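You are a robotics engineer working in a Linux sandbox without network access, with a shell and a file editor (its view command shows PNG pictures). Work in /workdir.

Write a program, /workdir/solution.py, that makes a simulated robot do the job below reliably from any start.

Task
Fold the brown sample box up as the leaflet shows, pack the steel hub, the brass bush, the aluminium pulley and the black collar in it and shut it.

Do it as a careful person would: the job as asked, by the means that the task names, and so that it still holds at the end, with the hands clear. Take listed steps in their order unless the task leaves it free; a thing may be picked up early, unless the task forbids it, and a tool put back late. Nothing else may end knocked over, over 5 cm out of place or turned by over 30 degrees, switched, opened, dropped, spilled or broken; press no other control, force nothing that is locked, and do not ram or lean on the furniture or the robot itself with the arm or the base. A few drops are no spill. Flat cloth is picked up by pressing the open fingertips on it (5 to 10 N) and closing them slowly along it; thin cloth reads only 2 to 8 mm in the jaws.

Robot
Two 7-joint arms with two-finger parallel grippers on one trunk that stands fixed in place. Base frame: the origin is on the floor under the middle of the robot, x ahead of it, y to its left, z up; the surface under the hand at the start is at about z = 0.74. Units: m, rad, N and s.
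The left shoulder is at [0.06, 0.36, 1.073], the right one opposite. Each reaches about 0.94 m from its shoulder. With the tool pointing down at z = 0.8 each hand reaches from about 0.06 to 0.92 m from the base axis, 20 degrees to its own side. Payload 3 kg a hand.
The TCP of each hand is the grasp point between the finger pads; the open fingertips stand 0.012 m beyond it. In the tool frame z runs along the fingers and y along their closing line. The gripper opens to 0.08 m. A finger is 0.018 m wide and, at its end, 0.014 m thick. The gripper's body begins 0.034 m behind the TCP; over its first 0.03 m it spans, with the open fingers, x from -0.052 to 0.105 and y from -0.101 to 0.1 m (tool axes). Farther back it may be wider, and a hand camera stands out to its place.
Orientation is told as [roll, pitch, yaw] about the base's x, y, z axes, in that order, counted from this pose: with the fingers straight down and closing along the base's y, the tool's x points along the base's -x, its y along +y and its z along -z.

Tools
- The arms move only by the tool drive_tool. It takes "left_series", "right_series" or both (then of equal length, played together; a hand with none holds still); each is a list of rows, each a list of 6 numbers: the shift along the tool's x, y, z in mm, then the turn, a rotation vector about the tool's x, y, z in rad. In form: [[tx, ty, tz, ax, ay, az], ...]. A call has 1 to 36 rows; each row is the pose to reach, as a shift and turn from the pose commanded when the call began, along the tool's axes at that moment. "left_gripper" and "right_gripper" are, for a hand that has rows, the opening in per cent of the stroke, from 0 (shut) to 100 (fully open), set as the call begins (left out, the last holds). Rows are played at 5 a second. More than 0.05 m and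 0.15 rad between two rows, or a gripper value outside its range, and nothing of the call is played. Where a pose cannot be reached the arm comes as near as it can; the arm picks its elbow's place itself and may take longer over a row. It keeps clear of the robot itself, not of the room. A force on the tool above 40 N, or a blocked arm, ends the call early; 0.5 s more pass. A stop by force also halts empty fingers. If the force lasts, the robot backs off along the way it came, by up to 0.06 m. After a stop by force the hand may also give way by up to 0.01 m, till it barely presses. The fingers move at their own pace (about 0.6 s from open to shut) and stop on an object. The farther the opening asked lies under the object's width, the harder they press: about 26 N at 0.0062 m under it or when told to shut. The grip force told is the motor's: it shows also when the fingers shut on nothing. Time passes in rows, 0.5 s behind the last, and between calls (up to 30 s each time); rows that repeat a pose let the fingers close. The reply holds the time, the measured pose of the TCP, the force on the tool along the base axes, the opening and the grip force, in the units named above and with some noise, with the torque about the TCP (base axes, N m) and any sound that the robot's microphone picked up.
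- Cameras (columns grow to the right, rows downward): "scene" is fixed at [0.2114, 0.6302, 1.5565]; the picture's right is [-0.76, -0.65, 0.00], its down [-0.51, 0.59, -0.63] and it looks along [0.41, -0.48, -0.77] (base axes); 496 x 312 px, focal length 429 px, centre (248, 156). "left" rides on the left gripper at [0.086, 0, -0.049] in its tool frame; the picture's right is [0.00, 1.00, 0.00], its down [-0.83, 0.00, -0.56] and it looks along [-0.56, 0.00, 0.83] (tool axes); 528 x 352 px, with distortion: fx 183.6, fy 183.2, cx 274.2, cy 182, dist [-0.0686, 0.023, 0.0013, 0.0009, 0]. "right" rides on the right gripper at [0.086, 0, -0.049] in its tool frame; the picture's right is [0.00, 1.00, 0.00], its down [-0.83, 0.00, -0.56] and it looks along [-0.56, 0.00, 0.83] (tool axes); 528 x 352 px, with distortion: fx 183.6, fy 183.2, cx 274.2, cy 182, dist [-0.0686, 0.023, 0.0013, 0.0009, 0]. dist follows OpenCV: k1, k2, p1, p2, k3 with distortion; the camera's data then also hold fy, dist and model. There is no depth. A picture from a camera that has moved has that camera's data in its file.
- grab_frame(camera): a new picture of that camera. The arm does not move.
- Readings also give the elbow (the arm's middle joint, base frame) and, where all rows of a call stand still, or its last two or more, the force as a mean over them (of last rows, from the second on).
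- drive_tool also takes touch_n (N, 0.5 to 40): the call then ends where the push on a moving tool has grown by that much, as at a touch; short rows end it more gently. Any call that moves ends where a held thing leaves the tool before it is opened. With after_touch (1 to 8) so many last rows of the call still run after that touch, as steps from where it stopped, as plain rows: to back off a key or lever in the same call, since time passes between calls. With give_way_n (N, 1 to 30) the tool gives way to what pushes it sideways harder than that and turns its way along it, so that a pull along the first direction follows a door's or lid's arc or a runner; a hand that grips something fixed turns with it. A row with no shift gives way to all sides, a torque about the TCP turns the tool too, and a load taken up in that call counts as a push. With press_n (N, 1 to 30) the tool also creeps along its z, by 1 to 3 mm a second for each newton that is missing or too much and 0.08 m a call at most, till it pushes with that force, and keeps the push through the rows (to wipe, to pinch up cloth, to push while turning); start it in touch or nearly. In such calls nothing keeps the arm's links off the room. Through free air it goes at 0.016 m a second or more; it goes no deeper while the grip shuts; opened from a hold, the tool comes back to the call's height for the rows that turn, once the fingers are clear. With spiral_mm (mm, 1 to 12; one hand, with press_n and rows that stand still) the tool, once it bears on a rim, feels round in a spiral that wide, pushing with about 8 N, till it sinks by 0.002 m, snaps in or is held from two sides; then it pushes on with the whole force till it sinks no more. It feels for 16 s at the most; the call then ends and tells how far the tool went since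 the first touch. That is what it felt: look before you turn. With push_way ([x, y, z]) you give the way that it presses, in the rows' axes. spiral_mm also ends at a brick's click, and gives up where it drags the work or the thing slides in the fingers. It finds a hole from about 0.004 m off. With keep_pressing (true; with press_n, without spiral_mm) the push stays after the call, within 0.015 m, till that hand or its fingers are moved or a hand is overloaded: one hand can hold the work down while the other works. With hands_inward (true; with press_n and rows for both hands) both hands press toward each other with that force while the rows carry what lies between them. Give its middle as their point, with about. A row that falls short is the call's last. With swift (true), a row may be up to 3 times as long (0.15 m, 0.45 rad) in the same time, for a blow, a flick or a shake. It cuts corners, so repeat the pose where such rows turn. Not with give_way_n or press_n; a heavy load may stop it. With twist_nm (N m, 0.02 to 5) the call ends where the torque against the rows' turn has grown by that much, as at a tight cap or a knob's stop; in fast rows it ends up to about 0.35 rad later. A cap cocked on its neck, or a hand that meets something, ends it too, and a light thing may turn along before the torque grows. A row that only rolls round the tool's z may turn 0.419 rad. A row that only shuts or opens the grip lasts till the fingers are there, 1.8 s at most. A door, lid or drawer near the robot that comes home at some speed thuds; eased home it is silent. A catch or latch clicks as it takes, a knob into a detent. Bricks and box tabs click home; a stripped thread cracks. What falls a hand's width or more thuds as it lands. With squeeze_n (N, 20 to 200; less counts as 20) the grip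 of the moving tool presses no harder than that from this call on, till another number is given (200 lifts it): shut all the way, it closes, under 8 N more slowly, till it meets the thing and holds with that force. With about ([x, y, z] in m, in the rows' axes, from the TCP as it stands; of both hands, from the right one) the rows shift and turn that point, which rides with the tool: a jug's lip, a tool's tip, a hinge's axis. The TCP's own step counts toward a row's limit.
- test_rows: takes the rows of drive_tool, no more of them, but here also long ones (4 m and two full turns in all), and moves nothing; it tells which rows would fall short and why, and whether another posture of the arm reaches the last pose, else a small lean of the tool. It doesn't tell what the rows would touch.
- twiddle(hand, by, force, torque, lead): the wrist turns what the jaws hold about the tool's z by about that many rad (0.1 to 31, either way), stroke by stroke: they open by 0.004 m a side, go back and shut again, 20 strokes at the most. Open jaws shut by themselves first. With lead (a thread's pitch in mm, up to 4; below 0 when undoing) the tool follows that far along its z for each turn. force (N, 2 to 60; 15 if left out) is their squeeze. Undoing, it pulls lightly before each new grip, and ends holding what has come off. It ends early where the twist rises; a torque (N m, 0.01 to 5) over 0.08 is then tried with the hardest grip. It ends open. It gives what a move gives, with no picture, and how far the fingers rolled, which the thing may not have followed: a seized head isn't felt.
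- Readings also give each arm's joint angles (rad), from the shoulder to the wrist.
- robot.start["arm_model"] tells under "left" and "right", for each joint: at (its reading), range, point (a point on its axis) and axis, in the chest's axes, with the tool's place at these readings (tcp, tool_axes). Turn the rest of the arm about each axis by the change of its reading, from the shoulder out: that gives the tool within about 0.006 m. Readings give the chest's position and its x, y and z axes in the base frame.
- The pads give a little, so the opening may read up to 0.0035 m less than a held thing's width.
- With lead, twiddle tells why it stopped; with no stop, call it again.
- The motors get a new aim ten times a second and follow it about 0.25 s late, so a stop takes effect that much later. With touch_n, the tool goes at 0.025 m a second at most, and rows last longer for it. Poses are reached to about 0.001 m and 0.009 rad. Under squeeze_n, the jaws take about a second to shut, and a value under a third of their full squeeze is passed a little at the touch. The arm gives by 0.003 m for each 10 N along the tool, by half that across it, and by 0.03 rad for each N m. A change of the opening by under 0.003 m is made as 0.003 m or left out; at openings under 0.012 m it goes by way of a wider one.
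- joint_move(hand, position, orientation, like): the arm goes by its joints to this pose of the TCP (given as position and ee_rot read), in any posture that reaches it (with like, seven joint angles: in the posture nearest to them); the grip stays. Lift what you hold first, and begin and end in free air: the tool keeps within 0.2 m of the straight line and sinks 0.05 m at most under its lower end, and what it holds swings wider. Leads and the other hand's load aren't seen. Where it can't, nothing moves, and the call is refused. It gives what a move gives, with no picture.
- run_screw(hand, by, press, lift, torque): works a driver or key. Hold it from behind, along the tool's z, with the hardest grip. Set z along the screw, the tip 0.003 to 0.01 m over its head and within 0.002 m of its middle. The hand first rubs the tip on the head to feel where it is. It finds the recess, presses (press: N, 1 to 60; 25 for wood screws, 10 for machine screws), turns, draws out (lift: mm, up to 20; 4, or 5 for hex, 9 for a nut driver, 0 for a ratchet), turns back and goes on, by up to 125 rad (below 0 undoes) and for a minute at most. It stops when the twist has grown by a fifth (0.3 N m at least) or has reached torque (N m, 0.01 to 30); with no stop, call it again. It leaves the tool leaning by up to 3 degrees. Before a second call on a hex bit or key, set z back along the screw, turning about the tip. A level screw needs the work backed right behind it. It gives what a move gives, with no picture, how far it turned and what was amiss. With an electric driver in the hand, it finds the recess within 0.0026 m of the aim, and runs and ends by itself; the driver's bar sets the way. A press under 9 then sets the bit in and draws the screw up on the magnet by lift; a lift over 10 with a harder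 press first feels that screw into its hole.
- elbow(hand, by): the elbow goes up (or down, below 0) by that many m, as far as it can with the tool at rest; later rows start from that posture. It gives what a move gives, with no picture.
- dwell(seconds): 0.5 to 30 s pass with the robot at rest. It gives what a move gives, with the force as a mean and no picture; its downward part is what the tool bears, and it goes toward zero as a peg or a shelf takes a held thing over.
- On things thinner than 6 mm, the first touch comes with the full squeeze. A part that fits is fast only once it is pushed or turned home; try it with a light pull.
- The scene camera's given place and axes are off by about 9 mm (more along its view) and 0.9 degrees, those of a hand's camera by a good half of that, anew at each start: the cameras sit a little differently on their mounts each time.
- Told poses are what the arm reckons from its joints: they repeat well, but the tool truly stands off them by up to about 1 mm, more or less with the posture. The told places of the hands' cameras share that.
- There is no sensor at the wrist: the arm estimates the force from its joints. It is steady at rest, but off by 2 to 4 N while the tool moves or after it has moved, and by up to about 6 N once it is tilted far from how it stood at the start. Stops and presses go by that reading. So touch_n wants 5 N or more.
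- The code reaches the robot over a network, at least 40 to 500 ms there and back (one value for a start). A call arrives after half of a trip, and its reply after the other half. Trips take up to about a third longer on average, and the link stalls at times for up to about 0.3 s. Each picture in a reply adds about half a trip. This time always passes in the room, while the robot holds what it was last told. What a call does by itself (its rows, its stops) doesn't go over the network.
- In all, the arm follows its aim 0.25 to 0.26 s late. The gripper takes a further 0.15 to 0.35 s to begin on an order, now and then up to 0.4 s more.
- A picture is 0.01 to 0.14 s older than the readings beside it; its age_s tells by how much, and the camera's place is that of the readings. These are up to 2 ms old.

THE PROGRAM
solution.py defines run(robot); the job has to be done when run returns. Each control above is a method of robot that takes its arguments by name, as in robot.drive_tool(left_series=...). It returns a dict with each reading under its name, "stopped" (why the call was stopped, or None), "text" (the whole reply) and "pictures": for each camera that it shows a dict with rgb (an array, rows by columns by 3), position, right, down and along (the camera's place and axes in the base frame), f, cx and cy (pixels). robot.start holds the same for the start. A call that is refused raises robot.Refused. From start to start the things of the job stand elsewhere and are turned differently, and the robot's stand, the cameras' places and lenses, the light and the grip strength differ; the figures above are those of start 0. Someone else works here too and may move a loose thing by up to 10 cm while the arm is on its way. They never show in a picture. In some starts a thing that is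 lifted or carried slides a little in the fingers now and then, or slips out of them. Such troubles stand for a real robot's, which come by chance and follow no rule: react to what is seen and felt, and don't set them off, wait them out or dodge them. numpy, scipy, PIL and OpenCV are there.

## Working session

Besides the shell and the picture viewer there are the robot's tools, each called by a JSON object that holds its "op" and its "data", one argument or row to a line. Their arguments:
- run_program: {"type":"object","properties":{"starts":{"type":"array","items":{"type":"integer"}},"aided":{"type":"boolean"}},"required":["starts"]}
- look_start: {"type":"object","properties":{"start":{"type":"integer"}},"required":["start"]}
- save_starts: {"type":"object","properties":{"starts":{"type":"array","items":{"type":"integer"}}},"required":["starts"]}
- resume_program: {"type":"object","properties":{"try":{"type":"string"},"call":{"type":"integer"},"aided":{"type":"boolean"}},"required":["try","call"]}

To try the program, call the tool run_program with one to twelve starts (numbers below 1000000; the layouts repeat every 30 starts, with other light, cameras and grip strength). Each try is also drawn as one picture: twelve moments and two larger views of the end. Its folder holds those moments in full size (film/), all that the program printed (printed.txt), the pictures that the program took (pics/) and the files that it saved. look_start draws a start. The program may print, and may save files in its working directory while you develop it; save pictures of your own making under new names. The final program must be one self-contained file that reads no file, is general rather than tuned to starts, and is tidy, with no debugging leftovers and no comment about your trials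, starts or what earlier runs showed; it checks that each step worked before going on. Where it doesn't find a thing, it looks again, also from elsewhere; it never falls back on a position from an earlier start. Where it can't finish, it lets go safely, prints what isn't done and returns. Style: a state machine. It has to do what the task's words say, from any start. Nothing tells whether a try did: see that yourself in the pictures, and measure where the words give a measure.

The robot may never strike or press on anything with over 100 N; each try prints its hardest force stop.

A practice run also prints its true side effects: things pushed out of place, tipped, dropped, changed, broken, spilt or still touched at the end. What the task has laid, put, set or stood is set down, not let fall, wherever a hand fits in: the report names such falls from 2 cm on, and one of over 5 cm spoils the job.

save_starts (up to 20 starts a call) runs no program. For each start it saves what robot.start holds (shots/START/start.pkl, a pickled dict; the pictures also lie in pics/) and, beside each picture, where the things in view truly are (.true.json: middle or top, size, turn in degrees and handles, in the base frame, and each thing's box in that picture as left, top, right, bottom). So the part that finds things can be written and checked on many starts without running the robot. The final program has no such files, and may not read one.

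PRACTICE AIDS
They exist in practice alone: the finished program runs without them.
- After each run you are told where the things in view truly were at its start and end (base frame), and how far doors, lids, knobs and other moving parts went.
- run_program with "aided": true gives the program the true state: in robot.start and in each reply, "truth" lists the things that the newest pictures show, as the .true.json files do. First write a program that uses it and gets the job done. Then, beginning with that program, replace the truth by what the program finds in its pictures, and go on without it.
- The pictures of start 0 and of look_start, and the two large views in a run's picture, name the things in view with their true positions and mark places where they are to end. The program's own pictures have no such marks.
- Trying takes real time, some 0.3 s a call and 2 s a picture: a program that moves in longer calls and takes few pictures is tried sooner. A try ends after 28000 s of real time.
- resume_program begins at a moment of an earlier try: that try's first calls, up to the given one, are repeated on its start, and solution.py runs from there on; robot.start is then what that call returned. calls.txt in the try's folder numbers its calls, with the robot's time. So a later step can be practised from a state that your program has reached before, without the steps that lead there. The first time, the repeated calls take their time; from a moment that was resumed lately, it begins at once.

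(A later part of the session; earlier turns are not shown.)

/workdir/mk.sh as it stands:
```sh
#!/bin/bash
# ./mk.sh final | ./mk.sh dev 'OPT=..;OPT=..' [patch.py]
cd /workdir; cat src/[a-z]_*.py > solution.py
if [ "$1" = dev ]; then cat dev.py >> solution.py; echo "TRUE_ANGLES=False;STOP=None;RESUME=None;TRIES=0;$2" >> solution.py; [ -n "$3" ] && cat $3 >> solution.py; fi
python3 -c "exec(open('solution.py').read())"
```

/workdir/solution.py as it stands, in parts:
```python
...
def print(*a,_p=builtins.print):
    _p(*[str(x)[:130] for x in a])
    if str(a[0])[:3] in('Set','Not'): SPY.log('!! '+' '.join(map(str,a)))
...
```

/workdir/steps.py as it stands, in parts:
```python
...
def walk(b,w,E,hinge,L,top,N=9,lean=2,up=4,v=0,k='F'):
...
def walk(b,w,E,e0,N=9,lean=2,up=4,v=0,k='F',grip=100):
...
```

```bash
cd /workdir && cat src/a_geometry.py src/b_box.py src/c_vision.py
```

```text
"""Folds the sample box, packs the four turned parts in it and shuts it.

Lengths are in mm, angles in degrees and forces in N. The table frame is the base frame
raised to the table top. The box frame lies under the middle of the box's base, with x
toward its right side and y toward its lid. The job itself is the state machine `Job`.
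"""
import re
from contextlib import suppress
from itertools import product

import cv2
import numpy as np
from scipy.optimize import least_squares
from scipy.spatial.transform import Rotation

HANDS = ('left', 'right')
OTHER = {'left': 'right', 'right': 'left'}
SHOULDER = {'left': np.array([60.0, 360.0]), 'right': np.array([60.0, -360.0])}
TABLE_TOP = np.array([0.0, 0.0, 740.0])
X, Z = np.eye(3)[[0, 2]]
TABLE = np.eye(4)


class Setback(Exception):
    """A step did not go as planned; it may be tried again after a fresh look."""


class Short(Setback):
    """A hand has not got all the way to a pose in free air."""


class Missing(Setback):
    """A close look shows no part where one was seen from afar."""


# ---------------------------------------------------------------- geometry

def sin(angle):
    return np.sin(np.radians(angle))


def cos(angle):
    return np.cos(np.radians(angle))


def unit(angle):
    return np.array([cos(angle), sin(angle)])


def bearing(vector):
    return np.degrees(np.arctan2(vector[1], vector[0]))


def spin(axis, angle):
    """Rotation matrix about a unit axis."""
    cross = np.array([[0, -axis[2], axis[1]], [axis[2], 0, -axis[0]], [-axis[1], axis[0], 0]])
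    return np.eye(3) + sin(angle) * cross + (1 - cos(angle)) * cross @ cross


def frame(rotation=np.eye(3), origin=(0, 0, 0)):
    matrix = np.eye(4)
    matrix[:3, :3], matrix[:3, 3] = rotation, origin
    return matrix


def flat(x, y, yaw=0.0):
    """A frame that lies on the table."""
    return frame(spin(Z, yaw), (x, y, 0))


def pivot(point, axis, angle):
    """The motion that turns space about an axis through a point."""
    rotation = spin(axis, angle)
    return frame(rotation, point - rotation @ point)


def carry(matrix, points):
    """Applies a frame to points in space, or to points on the table."""
    points = np.asarray(points, float)
    size = points.shape[-1]
    return points @ matrix[:size, :size].T + matrix[:size, 3]


def apart(first, second):
    """Distance and angle between two poses."""
    turn = Rotation.from_matrix(first[:3, :3].T @ second[:3, :3]).magnitude()
    return np.linalg.norm(first[:3, 3] - second[:3, 3]), np.degrees(turn)


def between(first, second, share):
    turn = Rotation.from_matrix(first[:3, :3].T @ second[:3, :3]).as_rotvec()
    return frame(first[:3, :3] @ Rotation.from_rotvec(share * turn).as_matrix(),
                 first[:3, 3] + share * (second[:3, 3] - first[:3, 3]))


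# ---------------------------------------------------------------- the box

CARD = 3.0                       # thickness; the creases lie half way through it
HALF_X, HALF_Y = 86.5, 76.6      # the creases round the base
WALL, WALL_TOP, INNER = 48.1, 6.7, 47.7
SIDE, WING, FLAP, LID = 48.5, 38.8, 38.8, 143.0
EAR_Y, WING_X = 73.2, 82.2
LID_Y = HALF_Y + WALL
FLAP_Y = LID_Y + LID
INNER_Y = LID_Y + WALL_TOP


def mirrored(half):
    """A whole outline from its right half."""
    return half + [(-x, y) for x, y in reversed(half)]


def panel_table():
    """name: (parent, a point of the crease, bearing from it across the panel, outline when flat)"""
    panels = {
        'base': (None, (0, 0), 0, mirrored([(HALF_X, -HALF_Y), (HALF_X, HALF_Y)])),
        'front': ('base', (0, -HALF_Y), -90, mirrored([(86.5, -LID_Y), (86.5, -HALF_Y)])),
        'top': ('front', (0, -LID_Y), -90, mirrored([(83.7, -INNER_Y), (84, -LID_Y)])),
        'inner': ('top', (0, -INNER_Y), -90, mirrored([(81.3, -177.7), (83.7, -INNER_Y)])),
        'back': ('base', (0, HALF_Y), 90, mirrored([(86.5, HALF_Y), (86.5, LID_Y)])),
        'lid': ('back', (0, LID_Y), 90, mirrored([(WING_X, LID_Y), (WING_X, FLAP_Y)])),
        'flap': ('lid', (0, FLAP_Y), 90, mirrored([(77.5, FLAP_Y), (65.5, 306.8)])),
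    }
    paired = {
        'side': ('base', (HALF_X, 0), 0, [(HALF_X, -EAR_Y), (134.7, -EAR_Y), (134.7, EAR_Y), (HALF_X, EAR_Y)]),
        'front ear': ('side', (0, -EAR_Y), -90, [(90, -133), (122.5, -133), (132.7, -113.5), (132.7, -EAR_Y),
                                                 (90, -EAR_Y)]),
        'back ear': ('side', (0, EAR_Y), 90, [(90, EAR_Y), (132.7, EAR_Y), (132.7, 109), (122.5, 129.2), (90, 129.2)]),
        'wing': ('lid', (WING_X, 0), 0, [(WING_X, 130.5), (93, 134), (104, 144), (114, 158), (121.7, 173),
                                         (121.7, 244.5), (WING_X, 261)]),
    }
    for hand, sign in zip(HANDS, (-1, 1)):
        for name, (parent, (x, y), across, outline) in paired.items():
            panels[f'{hand} {name}'] = (f'{hand} {parent}' if parent in paired else parent, (sign * x, y),
                                        across if sign > 0 else 180 - across,
                                        [(sign * u, v) for u, v in outline[::sign]])
    return panels


PANELS = panel_table()
POSE = ('x', 'y', 'yaw')
CREASES = tuple(PANELS)[1:]


def new_box(x, y, yaw):
    """A box is a dict of its pose and of the angle of each crease, 0 when flat."""
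    return dict(zip(POSE, (x, y, yaw)), **dict.fromkeys(CREASES, 0.0))


def box_frame(box):
    return flat(box['x'], box['y'], box['yaw'])


def panel_frames(box):
    """For each panel the frame that takes its flat outline to where it is now."""
    frames = {'base': box_frame(box)}
    for name in CREASES:
        parent, crease, across, _ = PANELS[name]
        frames[name] = frames[parent] @ pivot(np.array([*crease, CARD / 2]),
                                              (sin(across), -cos(across), 0), box[name])
    return np.array(list(frames.values()))


def edge_samples(spacing=7.0):
    """Points along the upper and lower rims of all panels: (panel number, point, direction)."""
    samples = []
    for number, (*_, outline) in enumerate(PANELS.values()):
        for start, end in zip(np.array(outline), np.roll(outline, -1, axis=0)):
            length = np.linalg.norm(end - start)
            count = max(1, int(length / spacing))
            samples += [(number, (*(start + (k + 0.5) / count * (end - start)), z), (*(end - start) / length, 0))
                        for k in range(count) for z in (0, CARD)]
    return map(np.array, zip(*samples))


def half_spaces(outline):
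    """A panel as rows (normal, offset): inside it, normal . point + offset <= 0."""
    corners = np.array(outline)
    normals = (np.roll(corners, -1, axis=0) - corners)[:, ::-1] * (1, -1)
    rows = [(*normal, 0, -normal @ corner) for normal, corner in zip(normals, corners)]
    return np.array(rows + [(0, 0, -1, 0), (0, 0, 1, -CARD)])


EDGE_PANEL, EDGE_POINT, EDGE_WAY = edge_samples()
SOLIDS = [half_spaces(outline) for *_, outline in PANELS.values()]
CORNERS = [np.array([(x, y, z) for x, y in outline for z in (0, CARD)]) for *_, outline in PANELS.values()]


def edge_points(frames, chosen=slice(None)):
    own = frames[EDGE_PANEL[chosen]]
    return np.einsum('nij,nj->ni', own[:, :3, :3], EDGE_POINT[chosen]) + own[:, :3, 3]


def first_hit(frames, eye, points):
    """How far behind each point the ray from the eye through it first meets card (inf: never)."""
    reach = np.linalg.norm(points - eye, axis=1)
    ways = (points - eye) / reach[:, None]
    nearest = np.full(len(points), np.inf)
    for matrix, solid in zip(frames, SOLIDS):
        planes = solid @ np.linalg.inv(matrix)
        rate = ways @ planes[:, :3].T + 1e-12
        crossing = -(planes[:, :3] @ eye + planes[:, 3]) / rate
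        enter = np.where(rate < 0, crossing, 0).max(axis=1)
        leave = np.where(rate > 0, crossing, np.inf).min(axis=1)
        nearest = np.where(enter < leave, np.minimum(nearest, enter), nearest)
    return nearest - reach


# ---------------------------------------------------------------- seeing the box

CARD_TINT, TABLE_TINT = 0.12, -0.05   # (red - blue) / (red + blue): over this card, under that table


class Camera:
    """What is learnt about a hand's camera: its colour balance and how it sits on its mount."""

    def __init__(self):
        self.balance = None
        self.mount = np.zeros(6)


class View:
    """One picture, freed of its distortion and colour cast."""

    def __init__(self, camera, picture):
        self.camera = camera
        self.told = frame(np.column_stack([picture[axis] for axis in ('right', 'down', 'along')]),
                          1000 * np.array(picture['position']) - TABLE_TOP)
        self.focal = np.array([picture['f'], picture['fy']])
        self.centre = np.array([picture['cx'], picture['cy']]) - 0.5
        lens = np.array([[self.focal[0], 0, self.centre[0]], [0, self.focal[1], self.centre[1]], [0, 0, 1]])
        rgb = cv2.undistort(picture['rgb'].astype(np.float32), lens, np.array(picture['dist'], float)) + 2
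        if camera.balance is None:
            camera.balance = self.finger_colour(rgb)
        self.rgb = cv2.GaussianBlur(rgb / camera.balance, (0, 0), 0.6)
        red, blue = self.rgb[..., 0], self.rgb[..., 2]
        self.tint = (red - blue) / (red + blue)
        self.shade = np.log(self.rgb.mean(axis=2))
        smooth = cv2.GaussianBlur(self.tint, (0, 0), 1.0)
        self.evidence = (smooth > CARD_TINT).astype(np.float32) - (smooth < TABLE_TINT)

    def finger_colour(self, rgb):
        """The colour of the grey links of the open fingers, which serves as white."""
        patches = []
        for side in (-1, 1):
            u, v = (self.centre + self.focal * (0.80 * side, 0.75)).astype(int)
            patches.append(rgb[v - 10:v + 10, u - 10:u + 10].reshape(-1, 3))
        pixels = np.concatenate(patches)
        return np.median(pixels / pixels.mean(axis=1, keepdims=True), axis=0).astype(np.float32)

    def place(self, mount=None):
        mount = self.camera.mount if mount is None else mount
        return self.told @ frame(Rotation.from_rotvec(mount[3:], degrees=True).as_matrix(), mount[:3])

    def project(self, points, mount=None):
        place = self.place(mount)
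        local = (points - place[:3, 3]) @ place[:3, :3]
        return local[..., :2] / np.maximum(local[..., 2:], 5.0) * self.focal + self.centre

    def holds(self, pixels, border=0):
        limit = np.array(self.tint.shape[::-1]) - 1 - border
        return ((pixels >= border) & (pixels <= limit)).all(axis=-1)


def sample(image, pixels):
    return cv2.remap(image, pixels.astype(np.float32), None, cv2.INTER_LINEAR, borderMode=cv2.BORDER_REPLICATE)


def silhouette(view, box):
    mask = np.zeros(view.tint.shape, np.uint8)
    corners = [carry(matrix, points) for matrix, points in zip(panel_frames(box), CORNERS)]
    pixels = np.round(8 * view.project(np.concatenate(corners))).astype(np.int32)
    for panel in np.split(pixels, np.cumsum([len(points) for points in corners])[:-1]):
        cv2.fillConvexPoly(mask, cv2.convexHull(panel), 1, shift=3)
    return mask


def overlap(views, box):
    """Card pixels less table pixels that the box would cover."""
    return sum(float(view.evidence[silhouette(view, box) > 0].sum()) for view in views)


def climb(score, values, keys, steps):
    """Pattern search: changes one value at a time while the score grows."""
    best = score(values)
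    for step in steps:
        improved = True
        while improved:
            improved = False
            for key in keys:
                for sign in (1, -1):
                    trial = {**values, key: values[key] + sign * step * (0.4 if key == 'yaw' else 1)}
                    result = score(trial)
                    if result > best:
                        best, values, improved = result, trial, True
                        break
    return values, best


def contours(view, box):
    """The rim samples that bound the box in a view.

    Gives their numbers, pixels and outward normals, and whether the table lies behind them.
    """
    frames = panel_frames(box)
    eye = view.place()[:3, 3]
    points = edge_points(frames)
    ways = np.einsum('nij,nj->ni', frames[EDGE_PANEL, :3, :3], EDGE_WAY)
    aside = np.cross(points - eye, ways)
    aside /= np.linalg.norm(aside, axis=1, keepdims=True)
    behind = [first_hit(frames, eye, points + sign * 0.25 * aside) for sign in (1, -1)]
    aside[behind[1] > behind[0]] *= -1
    pixels = view.project(points)
    chosen = np.flatnonzero((np.maximum(*behind) > 7) & (np.abs(np.minimum(*behind)) < 4) & view.holds(pixels, 6))
    points, pixels, aside = points[chosen], pixels[chosen], aside[chosen]
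    normals = (view.project(points + ways[chosen]) - pixels)[:, ::-1] * (1, -1)
    normals *= np.sign(((view.project(points + aside) - pixels) * normals).sum(axis=1, keepdims=True))
    normals /= np.linalg.norm(normals, axis=1, keepdims=True) + 1e-9
    pixel_size = np.linalg.norm(points - eye, axis=1, keepdims=True) / view.focal[0]
    free = np.isinf(first_hit(frames, eye, points + 3 * pixel_size * aside)) & np.isinf(np.maximum(*behind)[chosen])
    return chosen, pixels, normals, free


def border_offsets(view, pixels, normals, reach):
    """How far along each normal card gives way to table; nan where it doesn't."""
    offsets = np.arange(-reach - 2.5, reach + 2.6, 0.5)
    tints = sample(view.tint, pixels[:, None] + offsets[:, None] * normals[:, None])
    inside, outside = tints[:, :-10], tints[:, 10:]
    contrast = np.where((inside > CARD_TINT) & (outside < TABLE_TINT), tints[:, 3:-7] - tints[:, 7:-3], 0)
    rows, best = np.arange(len(pixels)), contrast.argmax(axis=1)
    window = tints[rows[:, None], best[:, None] + np.arange(11)]
    share = np.clip((window - window[:, -1:]) / (window[:, :1] - window[:, -1:] + 1e-6), 0, 1)
    found = offsets[best] + 0.5 * (share.sum(axis=1) - 0.5) - 0.25
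    return np.where(contrast[rows, best] > 0.05, found, np.nan)


def matches(view, box, reach):
    """The rim samples whose edge was found: (numbers, found pixels, normals), and how many were sought."""
    chosen, pixels, normals, free = contours(view, box)
    chosen, pixels, normals = chosen[free], pixels[free], normals[free]
    if not len(chosen):
        return (chosen, pixels, normals), 0
    offsets = border_offsets(view, pixels, normals, reach)
    good = np.isfinite(offsets)
    return (chosen[good], (pixels + offsets[:, None] * normals)[good], normals[good]), len(chosen)


def refine(views, box, keys, cameras=(), reaches=(7, 3, 2)):
    """Fits the named values, and the mounts of the given cameras, to the edges in the views.

    Gives the box and the share of its outline that lies on an edge.
    """
    spread = np.array([50.0] * len(keys) + [4, 4, 4, 0.5, 0.5, 0.5] * len(cameras))
    prior = np.array([box[key] for key in keys] + [0.0] * 6 * len(cameras))
    values = np.concatenate([prior[:len(keys)]] + [camera.mount for camera in cameras])

    def misses(trial, found):
        frames = panel_frames({**box, **dict(zip(keys, trial))})
        mounts = dict(zip(cameras, trial[len(keys):].reshape(-1, 6)))
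        return np.concatenate([
            ((view.project(edge_points(frames, chosen), mounts.get(view.camera)) - pixels) * normals).sum(axis=1)
            for view, (chosen, pixels, normals) in zip(views, found)])

    for reach in reaches:
        found, sought = zip(*(matches(view, box, reach) for view in views))
        values = least_squares(lambda trial: np.append(misses(trial, found), 2 * (trial - prior) / spread), values,
                               bounds=(prior - 25, prior + 25), loss='soft_l1', f_scale=reach / 5, max_nfev=15).x
        box = {**box, **dict(zip(keys, values))}
        for camera, mount in zip(cameras, values[len(keys):].reshape(-1, 6)):
            camera.mount = mount
    return box, (np.abs(misses(values, found)) < 1.5).sum() / max(sum(sought), 50)


def search(views, box):
    """A box of this shape, wherever it lies."""
    def score(trial):
        return overlap(views, trial)

    guesses = [climb(score, {**box, 'x': 520, 'y': y, 'yaw': yaw}, POSE, (40, 20))
               for y in (-150, 50, 300) for yaw in range(0, 360, 60)]
    return climb(score, max(guesses, key=lambda guess: guess[1])[0], POSE, (10, 5, 2.5))[0]


def locate(views, expected, creases=()):
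    """The box near where it is expected, with the angles of the named creases measured anew."""
    def score(trial):
        return overlap(views, trial) - sum(abs(trial[name] - expected[name]) for name in creases)

    box = expected
    for _ in range(2):
        box, _ = climb(score, box, POSE, (16, 8, 4, 2))
        for name in creases:
            box = max(({**box, name: angle} for angle in (box[name], *range(0, 115, 6))), key=score)
    return refine(views, box, POSE + tuple(creases))
```

```bash
cd /workdir && cat src/d_bench.py src/f_plan.py
```

```text
# ---------------------------------------------------------------- seeing the table and the parts

CELL = 4.0
GRID_ORIGIN = np.array([100.0, -760.0])
GRID = GRID_ORIGIN + CELL * np.moveaxis(np.indices((270, 430)), 0, -1)

# name: (radius, height of the outer rim, radius of the bore, height)
PARTS = {
    'steel hub': (24, 7, 5.5, 20),
    'aluminium pulley': (24, 20, 4, 20),
    'black collar': (20, 17, 10, 17),
    'brass bush': (16, 21, 9, 21),
}
TOPPLED_RADIUS = 20                              # of a part that has come to lie on its side


def disc(radius):
    return cv2.getStructuringElement(cv2.MORPH_ELLIPSE, (2 * radius + 1,) * 2)


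def distance_to(mask):
    return CELL * np.minimum(cv2.distanceTransform((~mask).astype(np.uint8), cv2.DIST_L2, 5), 500)


def look_up(grid_map, points):
    cells = np.round((np.asarray(points) - GRID_ORIGIN) / CELL).astype(int)
    cells = np.clip(cells, 0, np.array(grid_map.shape) - 1)
    return grid_map[cells[..., 0], cells[..., 1]]


def covered(outlines):
    """The grid cells within the convex hull of each of the outlines."""
    mask = np.zeros(GRID.shape[:2], np.uint8)
    for outline in outlines:
        cells = np.round((outline - GRID_ORIGIN) / CELL).astype(np.int32)
        cv2.fillConvexPoly(mask, cv2.convexHull(np.ascontiguousarray(cells[:, ::-1])), 1)
    return mask > 0


def top_view(view, box, height):
    """A view laid on the grid: its tint, its shade, and where it shows something other than the box."""
    pixels = view.project(np.dstack([GRID, np.full(GRID.shape[:2], height)]))
    hidden = sample(cv2.dilate(silhouette(view, box), disc(3)), pixels) > 0
    above_fingers = pixels[..., 1] < view.centre[1] + 0.3 * view.focal[1]
    return sample(view.tint, pixels), sample(view.shade, pixels), view.holds(pixels, 2) & above_fingers & ~hidden


class Bench:
    """Where the table top ends and what stands on it for good."""

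    def __init__(self, views, box):
        blue = np.zeros(GRID.shape[:2], bool)
        for view in views:
            tint, _, shown = top_view(view, box, 0.0)
            blue |= shown & (cv2.GaussianBlur(tint, (0, 0), 1.5) < TABLE_TINT)
        from_blank = distance_to(covered([edge_points(panel_frames(box))[:, :2]]))
        plain = cv2.morphologyEx(blue.astype(np.uint8), cv2.MORPH_OPEN, disc(4)) > 0
        _, labels = cv2.connectedComponents((plain | (from_blank < 25)).astype(np.uint8))
        plain &= labels == labels.flat[from_blank.argmin()]
        if plain.sum() * CELL ** 2 < 400 ** 2:
            raise Setback('the table was not found')
        top = covered([GRID[plain]])
        rear = (GRID[..., 0] > GRID[top][:, 0].min() + 250) & top.any(axis=0)
        other = (rear & ~blue & (from_blank >= 12)).astype(np.uint8)
        standing = other & cv2.dilate(cv2.morphologyEx(other, cv2.MORPH_OPEN, disc(14)), disc(6)) > 0
        self.margins = distance_to(~top) - distance_to(top)
        self.rooms = distance_to(standing) - distance_to(~standing)

    def margin(self, points):
        """How far points lie within the table's edge."""
        return look_up(self.margins, points)

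    def room(self, points, height=0.0):
        """How far points at a height lie from the leaflet, which leans away from the robot."""
        return look_up(self.rooms, points - np.multiply.outer(height, (0.45, 0)))


def spot_parts(views, box, bench):
    """Rough places of the small things that lie on the table."""
    strange, weight = np.zeros((2, *GRID.shape[:2]), np.float32)
    for view in views:
        tint, shade, shown = top_view(view, box, 12.0)
        shown &= (bench.margins > 8) & (bench.rooms > 25) & (np.linalg.norm(GRID - SHOULDER['right'], axis=-1) < 980)
        plain = (shown & (tint < TABLE_TINT)).astype(np.float32)
        usual_tint, usual_shade = (cv2.GaussianBlur(image * plain, (0, 0), 12) /
                                   (cv2.GaussianBlur(plain, (0, 0), 12) + 1e-6) for image in (tint, shade))
        unusual = np.clip((tint - usual_tint) / 0.12 + np.abs(shade - usual_shade) / 0.9, -0.3, 1)
        share = shown / (100 + np.linalg.norm(GRID - view.told[:2, 3], axis=-1)) ** 4
        strange += share * unusual
        weight += share
    strange = cv2.GaussianBlur(strange / (weight + 1e-20), (0, 0), 2.5)
    places = []
    while strange.max() > 0.72:
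        places.append(GRID[np.unravel_index(strange.argmax(), strange.shape)])
        strange[np.linalg.norm(GRID - places[-1], axis=-1) < 38] = 0
    return places


def ring_contrast(view, centres, radius, height):
    """How plainly an edge shows along a level circle round each centre, from its faintest place to its plainest."""
    circle = unit(np.arange(0, 360, 20)).T
    levels = []
    for size in (radius - 2, radius + 2):
        points = centres[:, None] + size * circle
        pixels = view.project(np.dstack([points, np.full(points.shape[:2], height)]))
        levels.append(np.array([sample(view.shade, pixels), 4 * sample(view.tint, pixels)]))
    return np.sort(np.tanh(np.abs(levels[1] - levels[0]).sum(axis=0)), axis=1)


def likeness(view, name, centres, floor):
    """How well a rim and a bore, both visible all round each of these centres, show the named part."""
    radius, rim, bore, height = PARTS[name]
    return (ring_contrast(view, centres, radius, floor + rim)[:, :9].mean(axis=1)
            * ring_contrast(view, centres, bore, floor + height)[:, :12].mean(axis=1))


def lattice(reach, step):
    offsets = np.arange(-reach, reach + 0.1, step)
    return np.stack(np.meshgrid(offsets, offsets), axis=-1).reshape(-1, 2)


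def fit_part(view, centres, floor=0.0, names=tuple(PARTS)):
    """The part that best fits near one of these centres: (name, centre), or None."""
    found = []
    for name in names:
        near = centres[likeness(view, name, centres, floor).argmax()] + lattice(2, 0.4)
        scores = likeness(view, name, near, floor)
        found.append((scores.max(), name, near[scores.argmax()]))
    score, name, centre = max(found, key=lambda entry: entry[0])
    return (name, centre) if score > 0.2 else None


def toppled_inside(view, base, others):
    """The place in the box frame of something that differs from the card and is none of the others, or None."""
    places = lattice(84, 2.0)
    places = places[np.abs(places[:, 1]) < 68]
    points = carry(base, np.column_stack([places, np.full(len(places), CARD + 15)]))
    tint = sample(view.tint, view.project(points[None]))[0]
    odd = np.abs(tint - np.median(tint)) > 0.13
    for radius, place in others:
        odd &= np.linalg.norm(places - place, axis=1) > radius + 9
    places = places[odd]
    patches = [places[np.linalg.norm(places - place, axis=1) < 22] for place in places]
    patch = max(patches, key=len, default=())
    return patch.mean(axis=0) if len(patch) > 110 else None


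def parts_inside(view, base):
    """The parts on the floor of the box, as (radius, place in the box frame)."""
    centres, names, found = lattice(68, 2.0), list(PARTS), []
    centres = centres[np.abs(centres[:, 1]) < 58]
    while names and (part := fit_part(view, carry(base, centres), CARD, names)):
        radius, place = PARTS[part[0]][0], carry(np.linalg.inv(base), part[1])
        names.remove(part[0])
        found.append((radius, place))
        centres = centres[np.linalg.norm(centres - place, axis=1) > radius + 12]
    while len(found) < len(PARTS) and (place := toppled_inside(view, base, found)) is not None:
        found.append((TOPPLED_RADIUS, place))
    return found


# ---------------------------------------------------------------- where to work

class Stage:
    """A way for the box to lie while it is worked on. All points are in the box frame."""

    def __init__(self, yaw, centre, zone, on_table, in_air, wrists):
        self.yaw = yaw                           # at which the arms are least in each other's way
        self.centre = np.array(centre, float)    # the point that should lie midway between the arms
        self.zone = np.array(zone, float)        # no part may lie within these
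        self.on_table = np.array(on_table)       # these need table under them
        self.in_air = np.array(in_air)           # these, with their heights, must keep clear of the leaflet
        self.wrists = wrists                     # these must be within reach

    def slack(self, bench, poses):
        """The least of all margins for each of these poses (x, y, yaw) of the box."""
        def placed(points):
            return poses[:, None, :2] + np.array(points) @ np.stack([unit(yaws).T, unit(yaws + 90).T], axis=1)

        yaws = poses[:, 2]
        centres = placed([self.centre])[:, 0].T
        margins = [bench.margin(placed(self.on_table)), bench.room(placed(self.in_air[:, :2]), self.in_air[:, 2])]
        margins += [reach_margin(hand, placed(points)) + 15 for hand, points in self.wrists.items()]
        margins += [38 - 0.1 * np.abs(centres[1] - 45) - 1.5 * np.abs(yaws - self.yaw - bearing(centres) + 5)]
        return np.column_stack(margins).min(axis=1)


TRAY_ZONE = [(165, 60), (135, -135), (60, -205), (-60, -205), (-135, -135), (-165, 60), (-122, 250), (-66, 307),
             (66, 307), (122, 250)]
LID_ZONE = [(95, -95), (-95, -95), (-155, 170), (-155, 250), (-60, 335), (60, 335), (155, 250), (155, 170)]
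CARD_RIM = [(135, 0, 20), (135, 110, 20), (122, 180, 20), (122, 248, 20), (66, 307, 20)]

EDGE_STAGE = Stage(                              # the fingers get under the left side and the inner wall
    yaw=-22, centre=(0, 0), zone=TRAY_ZONE,
    on_table=[(-145, 33), (-145, -33), (55, -188), (-55, -188)],
    in_air=CARD_RIM + [(230, 0, 70), (165, 100, 85)],
    wrists={'left': [(-155, 0), (0, 160)], 'right': [(140, 0), (0, -195)]})
TRAY_STAGE = Stage(                              # the right side, the creasing of both sides, the ears
    yaw=-22, centre=(0, 0), zone=TRAY_ZONE,
    on_table=[(-42, -150), (-47, -115), (-80, 5)],
    in_air=CARD_RIM + [(255, 0, 45), (240, 60, 35), (238, 115, 35), (205, 185, 40), (150, 215, 45), (238, -115, 35)],
    wrists={'left': [(170, 113), (-170, 113), (-160, 0)], 'right': [(160, 0), (170, -113), (0, -150)]})
WING_STAGE = Stage(
    yaw=-39, centre=(0, 196), zone=LID_ZONE,
    on_table=[(0, -10), (-135, 174), (-135, 240)],
    in_air=CARD_RIM + [(245, 207, 45), (205, 260, 45), (170, 307, 46)],
    wrists={'left': [(-150, 207), (0, 260)], 'right': [(150, 207), (0, -120)]})
LID_STAGE = Stage(                               # the flap, the back wall, packing and shutting
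    yaw=-25, centre=(0, 196), zone=LID_ZONE,
    on_table=[(-70, -65), (70, -65), (-33, 315)],
    in_air=CARD_RIM + [(100, 350, 46), (100, 385, 45), (50, 430, 45), (0, 460, 45)],
    wrists={'left': [(-120, 40), (0, 470), (0, 60)], 'right': [(120, 40), (0, -139), (0, 160)]})


def plan(bench, *stages):
    """The best pose of the box for each of the stages; one for all, if that leaves margins enough."""
    poses = np.mgrid[300:700:8, -340:200:8, -66:1:3].reshape(3, -1).T.astype(float)
    slacks = np.array([stage.slack(bench, poses) for stage in stages])
    if slacks.min(axis=0).max() > 18:
        slacks[:] = slacks.min(axis=0)
    return {stage: poses[slack.argmax()] for stage, slack in zip(stages, slacks)}


MIDDLE = np.array([0.0, 62.0])                   # of the flat blank

# Where two fingertips can press on the card to drag it: (point, bearing of the line between them,
# creases that must be flat).
DRAG_SPOTS = [
    ((0, 287), 0, ('back', 'lid', 'flap')),
    ((104, 147), 90, ('right side', 'right wing')),
    ((-104, 147), 90, ('left side', 'left wing')),
    ((0, -100), 0, ('left side', 'right side', 'front')),
    ((0, 205), 0, ('back', 'lid')),
]


def footprint(box):
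    """Points of the box's rims as seen from above, in the box frame."""
    return edge_points(panel_frames({**box, 'x': 0, 'y': 0, 'yaw': 0}), slice(None, None, 3))[:, :2]


def route(box, goal, bench):
    """Frames that lead the box to a pose in small steps, giving way to what stands on the table."""
    outline = footprint(box)
    turn = (goal[2] - box['yaw'] + 270) % 360 - 270
    start, end = carry(box_frame(box), MIDDLE), carry(flat(*goal), MIDDLE)
    count = 1 + int(max(abs(turn) / 6, np.linalg.norm(end - start) / 25))
    frames = [box_frame(box)]
    for share in np.arange(1, count) / count:
        pose = flat(*(start + share * (end - start)), box['yaw'] + share * turn) @ flat(*-MIDDLE)
        while bench.room(carry(pose, outline)).min() < 25 and bench.margin(carry(pose, MIDDLE)) > 90:
            pose = flat(-4, 0) @ pose
        frames.append(pose)
    return frames + [flat(*goal)]


def choose_drag(box, frames, bench):
    """The hold that takes the box farthest along a route: (hand, point, azimuth in the box frame, frames)."""
    best, best_count = None, 1
    for hand in HANDS:
        for point, line, creases in DRAG_SPOTS:
            if max(abs(box[name]) for name in creases) > 8:
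                continue
            for azimuth in (line + 90, line - 90):
                count = 0
                for pose in frames:
                    place = pose @ flat(*point, azimuth)
                    if (bench.margin(carry(place, [(0, 47), (0, -47)])).min() < 20
                            or bench.room(carry(place, HAND_OUTLINE), 46).min() < 15
                            or reach_margin(hand, place[:2, 3]) < 15
                            or turn_margin(hand, bearing(place[:, 0])) < 35
                            or apart(frames[0], pose)[1] > 65):
                        break
                    count += 1
                if count > best_count:
                    best, best_count = (hand, point, azimuth, frames[:count]), count
    if best is None:
        raise Setback('there is no hold on the box to drag it by')
    return best


def parking_place(bench, busy, others, start):
    """A free place for a part; `busy` maps the distance from where the box will be worked on."""
    margins = [bench.margins - 35, bench.rooms - 70, busy - 32, reach_margin('right', GRID)]
    margins += [(np.linalg.norm(GRID - other, axis=-1) - 62) for other in others]
    slack = np.min(margins, axis=0)
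    far_side = np.maximum(GRID[..., 1], 0)
    score = np.minimum(slack, 14) - 0.01 * np.linalg.norm(GRID - start, axis=-1) - 0.03 * far_side
    return GRID[np.unravel_index(score.argmax(), score.shape)]


def place_inside(radius, others):
    """A place on the box's floor with room for a part and for the fingers at its sides."""
    places = lattice(48, 1.5)
    x, y = places.T
    gaps = [64 - radius - np.abs(x), y + 60 - radius, 33 - y]
    for other_radius, other in others:
        gaps.append(np.linalg.norm(places - other, axis=1) - radius - other_radius)
        gaps += [np.linalg.norm(places + (side * (radius + 10), 0) - other, axis=1) - 10 - other_radius
                 for side in (-1, 1)]
    off_corner = np.hypot(np.abs(x) - 36, np.abs(y + 1.5) - 28.5)
    return places[(np.minimum(np.min(gaps, axis=0), 4) - 0.02 * off_corner).argmax()]


STEEPEST = 33                                    # the lean at which a part can still be gripped


def grasp_lean(place):
    """How far the right wrist has to lean back toward its shoulder to reach a place."""
    distance = np.linalg.norm(place - SHOULDER['right'])
    return 0.28 * (distance - 765) if distance > 785 else 0.0


def grasp_attitude(place, lean, others, box, bench):
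    """The attitude in which the right hand has most room to take or leave a part."""
    rims = edge_points(panel_frames(box))
    walls = rims[rims[:, 2] > 30, :2]

    def room(azimuth):
        hand = flat(*place, azimuth)
        body, fingers = carry(hand, HAND_OUTLINE), carry(hand, [(0, y) for y in (-47, -32, 32, 47)])
        gaps = [bench.room(body).min(), turn_margin('right', azimuth) - 35]
        gaps += [np.linalg.norm(fingers - other, axis=1).min() - 34 for other in others]
        gaps.append(np.linalg.norm(fingers[:, None] - rims[:, :2], axis=-1).min() + 5)
        if len(walls):
            gaps.append(np.linalg.norm(body[:, None] - walls, axis=-1).min() - 25)
        return min(*gaps, 20) - 0.02 * abs(azimuth - 240)

    outward = 360 + bearing(place - SHOULDER['right'])
    azimuth = max(outward + np.arange(-20, 21, 10) if lean else range(120, 420, 10), key=room)
    return attitude(azimuth, *-lean * unit(azimuth))


def round_part(base, rotation, place):
    """For each height of the fingers' lowest edge, the pose with the jaws round an upright part."""
    return lambda height: tool(base, rotation, (*place, height + np.abs(rotation[2]) @ CAMERA_EDGE), (0, 0, 0))


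def leaflet_gap(pose, bench):
    """How far the body of a hand in this pose is from the leaflet."""
    body = carry(pose, HAND_BODY)
    return bench.room(body[:, :2], body[:, 2]).min()


def touch_attitude(place, box, bench):
    """The hand, and its attitude, that has most room to put its fingertips on top of a part."""
    rims = edge_points(panel_frames(box))
    choices = []
    for hand, azimuth, lean in product(HANDS, range(0, 360, 15), (0, 15, 23, 30)):
        rotation = attitude(azimuth, *lean * unit(bearing(SHOULDER[hand] - place)))
        pose = tool(TABLE, rotation, (*place, 17))
        body = carry(pose, HAND_BODY)
        room = min(leaflet_gap(pose, bench), body[:, 2].min(), np.linalg.norm(body[:, None] - rims, axis=-1).min() - 15,
                   reach_margin(hand, carry(pose, WRIST)[:2]) + 15, turn_margin(hand, azimuth) - 35)
        choices.append((room, hand, rotation))
    return max(choices, key=lambda choice: choice[0])[1:]
```

```bash
cd /workdir; ls v pics | head -80; ls /tmp/*.png | head -50
```

```text
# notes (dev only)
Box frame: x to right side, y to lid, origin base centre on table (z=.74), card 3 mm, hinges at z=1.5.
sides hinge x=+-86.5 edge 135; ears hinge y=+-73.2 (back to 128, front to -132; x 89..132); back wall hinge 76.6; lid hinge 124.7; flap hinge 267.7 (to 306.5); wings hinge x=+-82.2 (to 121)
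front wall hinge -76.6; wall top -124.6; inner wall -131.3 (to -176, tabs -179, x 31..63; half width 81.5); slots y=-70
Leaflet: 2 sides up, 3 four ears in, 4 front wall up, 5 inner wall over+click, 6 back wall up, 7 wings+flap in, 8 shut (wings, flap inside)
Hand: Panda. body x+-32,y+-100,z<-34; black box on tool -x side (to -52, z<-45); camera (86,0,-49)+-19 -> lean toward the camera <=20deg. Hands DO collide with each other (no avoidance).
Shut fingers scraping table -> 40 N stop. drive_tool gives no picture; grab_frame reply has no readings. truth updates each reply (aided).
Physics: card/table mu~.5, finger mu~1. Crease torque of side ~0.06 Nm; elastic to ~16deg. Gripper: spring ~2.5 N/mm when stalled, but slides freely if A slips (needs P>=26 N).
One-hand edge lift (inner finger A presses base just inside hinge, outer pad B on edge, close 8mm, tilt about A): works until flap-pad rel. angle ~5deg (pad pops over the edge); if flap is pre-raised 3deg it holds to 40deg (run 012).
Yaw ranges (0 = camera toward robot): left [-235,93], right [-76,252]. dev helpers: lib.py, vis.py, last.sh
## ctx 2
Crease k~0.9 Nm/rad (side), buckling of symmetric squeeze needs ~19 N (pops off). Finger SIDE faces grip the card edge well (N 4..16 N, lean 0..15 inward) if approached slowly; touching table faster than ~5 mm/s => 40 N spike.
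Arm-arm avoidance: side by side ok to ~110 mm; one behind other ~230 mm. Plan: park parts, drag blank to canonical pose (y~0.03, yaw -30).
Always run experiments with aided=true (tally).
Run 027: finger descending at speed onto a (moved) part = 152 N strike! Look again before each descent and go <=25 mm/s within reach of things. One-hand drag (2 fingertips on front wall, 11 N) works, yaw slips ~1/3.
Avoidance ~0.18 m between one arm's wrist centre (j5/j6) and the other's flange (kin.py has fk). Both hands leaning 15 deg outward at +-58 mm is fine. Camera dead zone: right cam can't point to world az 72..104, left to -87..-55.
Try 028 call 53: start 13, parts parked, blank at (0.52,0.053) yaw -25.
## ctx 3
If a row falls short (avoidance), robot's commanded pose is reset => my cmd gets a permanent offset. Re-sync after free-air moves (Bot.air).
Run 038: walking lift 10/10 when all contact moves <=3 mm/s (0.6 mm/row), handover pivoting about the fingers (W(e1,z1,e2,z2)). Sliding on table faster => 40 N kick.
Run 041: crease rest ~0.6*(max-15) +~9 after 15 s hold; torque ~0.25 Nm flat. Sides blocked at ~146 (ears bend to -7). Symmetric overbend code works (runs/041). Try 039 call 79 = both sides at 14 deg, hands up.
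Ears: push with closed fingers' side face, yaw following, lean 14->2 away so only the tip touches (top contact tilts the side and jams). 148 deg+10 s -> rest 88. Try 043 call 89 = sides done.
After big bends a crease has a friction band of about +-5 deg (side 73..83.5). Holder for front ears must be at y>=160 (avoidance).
Try 046 call 125 = ears done, hands up. (lg prints the clock; ./at.sh clock gives the call number)
pics:

v:
a.png
all.png
all0.png
all1.png
all2.png
all_benches.pkl
ang.py
arm.py
arm1.py
arm2.py
arm3.py
avg.npy
b.png
bench3.py
benches.pkl
blank.png
cal.py
col.py
drag1.py
ear1.py
ends.py
ext.py
far.py
front.py
hyp.py
inbox.py
inbox2.py
inbox3.py
latch.py
lay0.png
lay1.png
lid1.py
like2.py
like3.py
mc.py
mc2.py
mock.py
ontable.py
ov.png
ov.py
p.png
parts.py
parts2.py
plan.png
plan.py
plan2.py
rec.png
reg.py
reg2.py
s0_left.png
s0_right.png
s0_scene.png
seq.py
showrec.py
spot.py
spot2.py
spot3.py
t.png
/tmp/d.png
/tmp/ear.png
/tmp/ends_109.png
/tmp/far.png
/tmp/inbox.png
/tmp/inside_109.png
/tmp/seq.png
/tmp/v.png
```

```bash
cd /workdir && ./mk.sh final && awk 'length>120{print FILENAME": "FNR": "length}' solution.py; python3 -m pyflakes solution.py 2>&1 | head; python3 - <<'E'
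import ast,re,collections
src=open('/workdir/solution.py').read()
t=ast.parse(src)
names=set()
for n in ast.walk(t):
    if isinstance(n,(ast.FunctionDef,ast.ClassDef)): names.add(n.name)
for n in t.body:
    if isinstance(n,ast.Assign):
        for x in ast.walk(n):
            if isinstance(x,ast.Name) and isinstance(x.ctx,ast.Store): names.add(x.id)
for k in sorted(names):
    if len(re.findall(r'\b'+k+r'\b',src))<2: print('unused',k)
for n in ast.walk(t):
    if isinstance(n,ast.FunctionDef):
        st={x.id for x in ast.walk(n) if isinstance(x,ast.Name) and isinstance(x.ctx,ast.Store)}|{a.arg for a in n.args.args}
        ld={x.id for x in ast.walk(n) if isinstance(x,ast.Name) and isinstance(x.ctx,ast.Load)}
        u=st-ld-{'_','self'}
        if u: print(n.name,u)
E
```

```text
python3.13: No module named pyflakes
```

```bash
cd /workdir && ./mk.sh final && rm -rf /tmp/src_120 && cp -r src /tmp/src_120 && cp solution.py /tmp/solution_120.py && md5sum solution.py && tail -3 solution.py
```

```text
99c81abe188af94705082697b55d8bad  solution.py

def run(robot):
    Job(robot).run()
```

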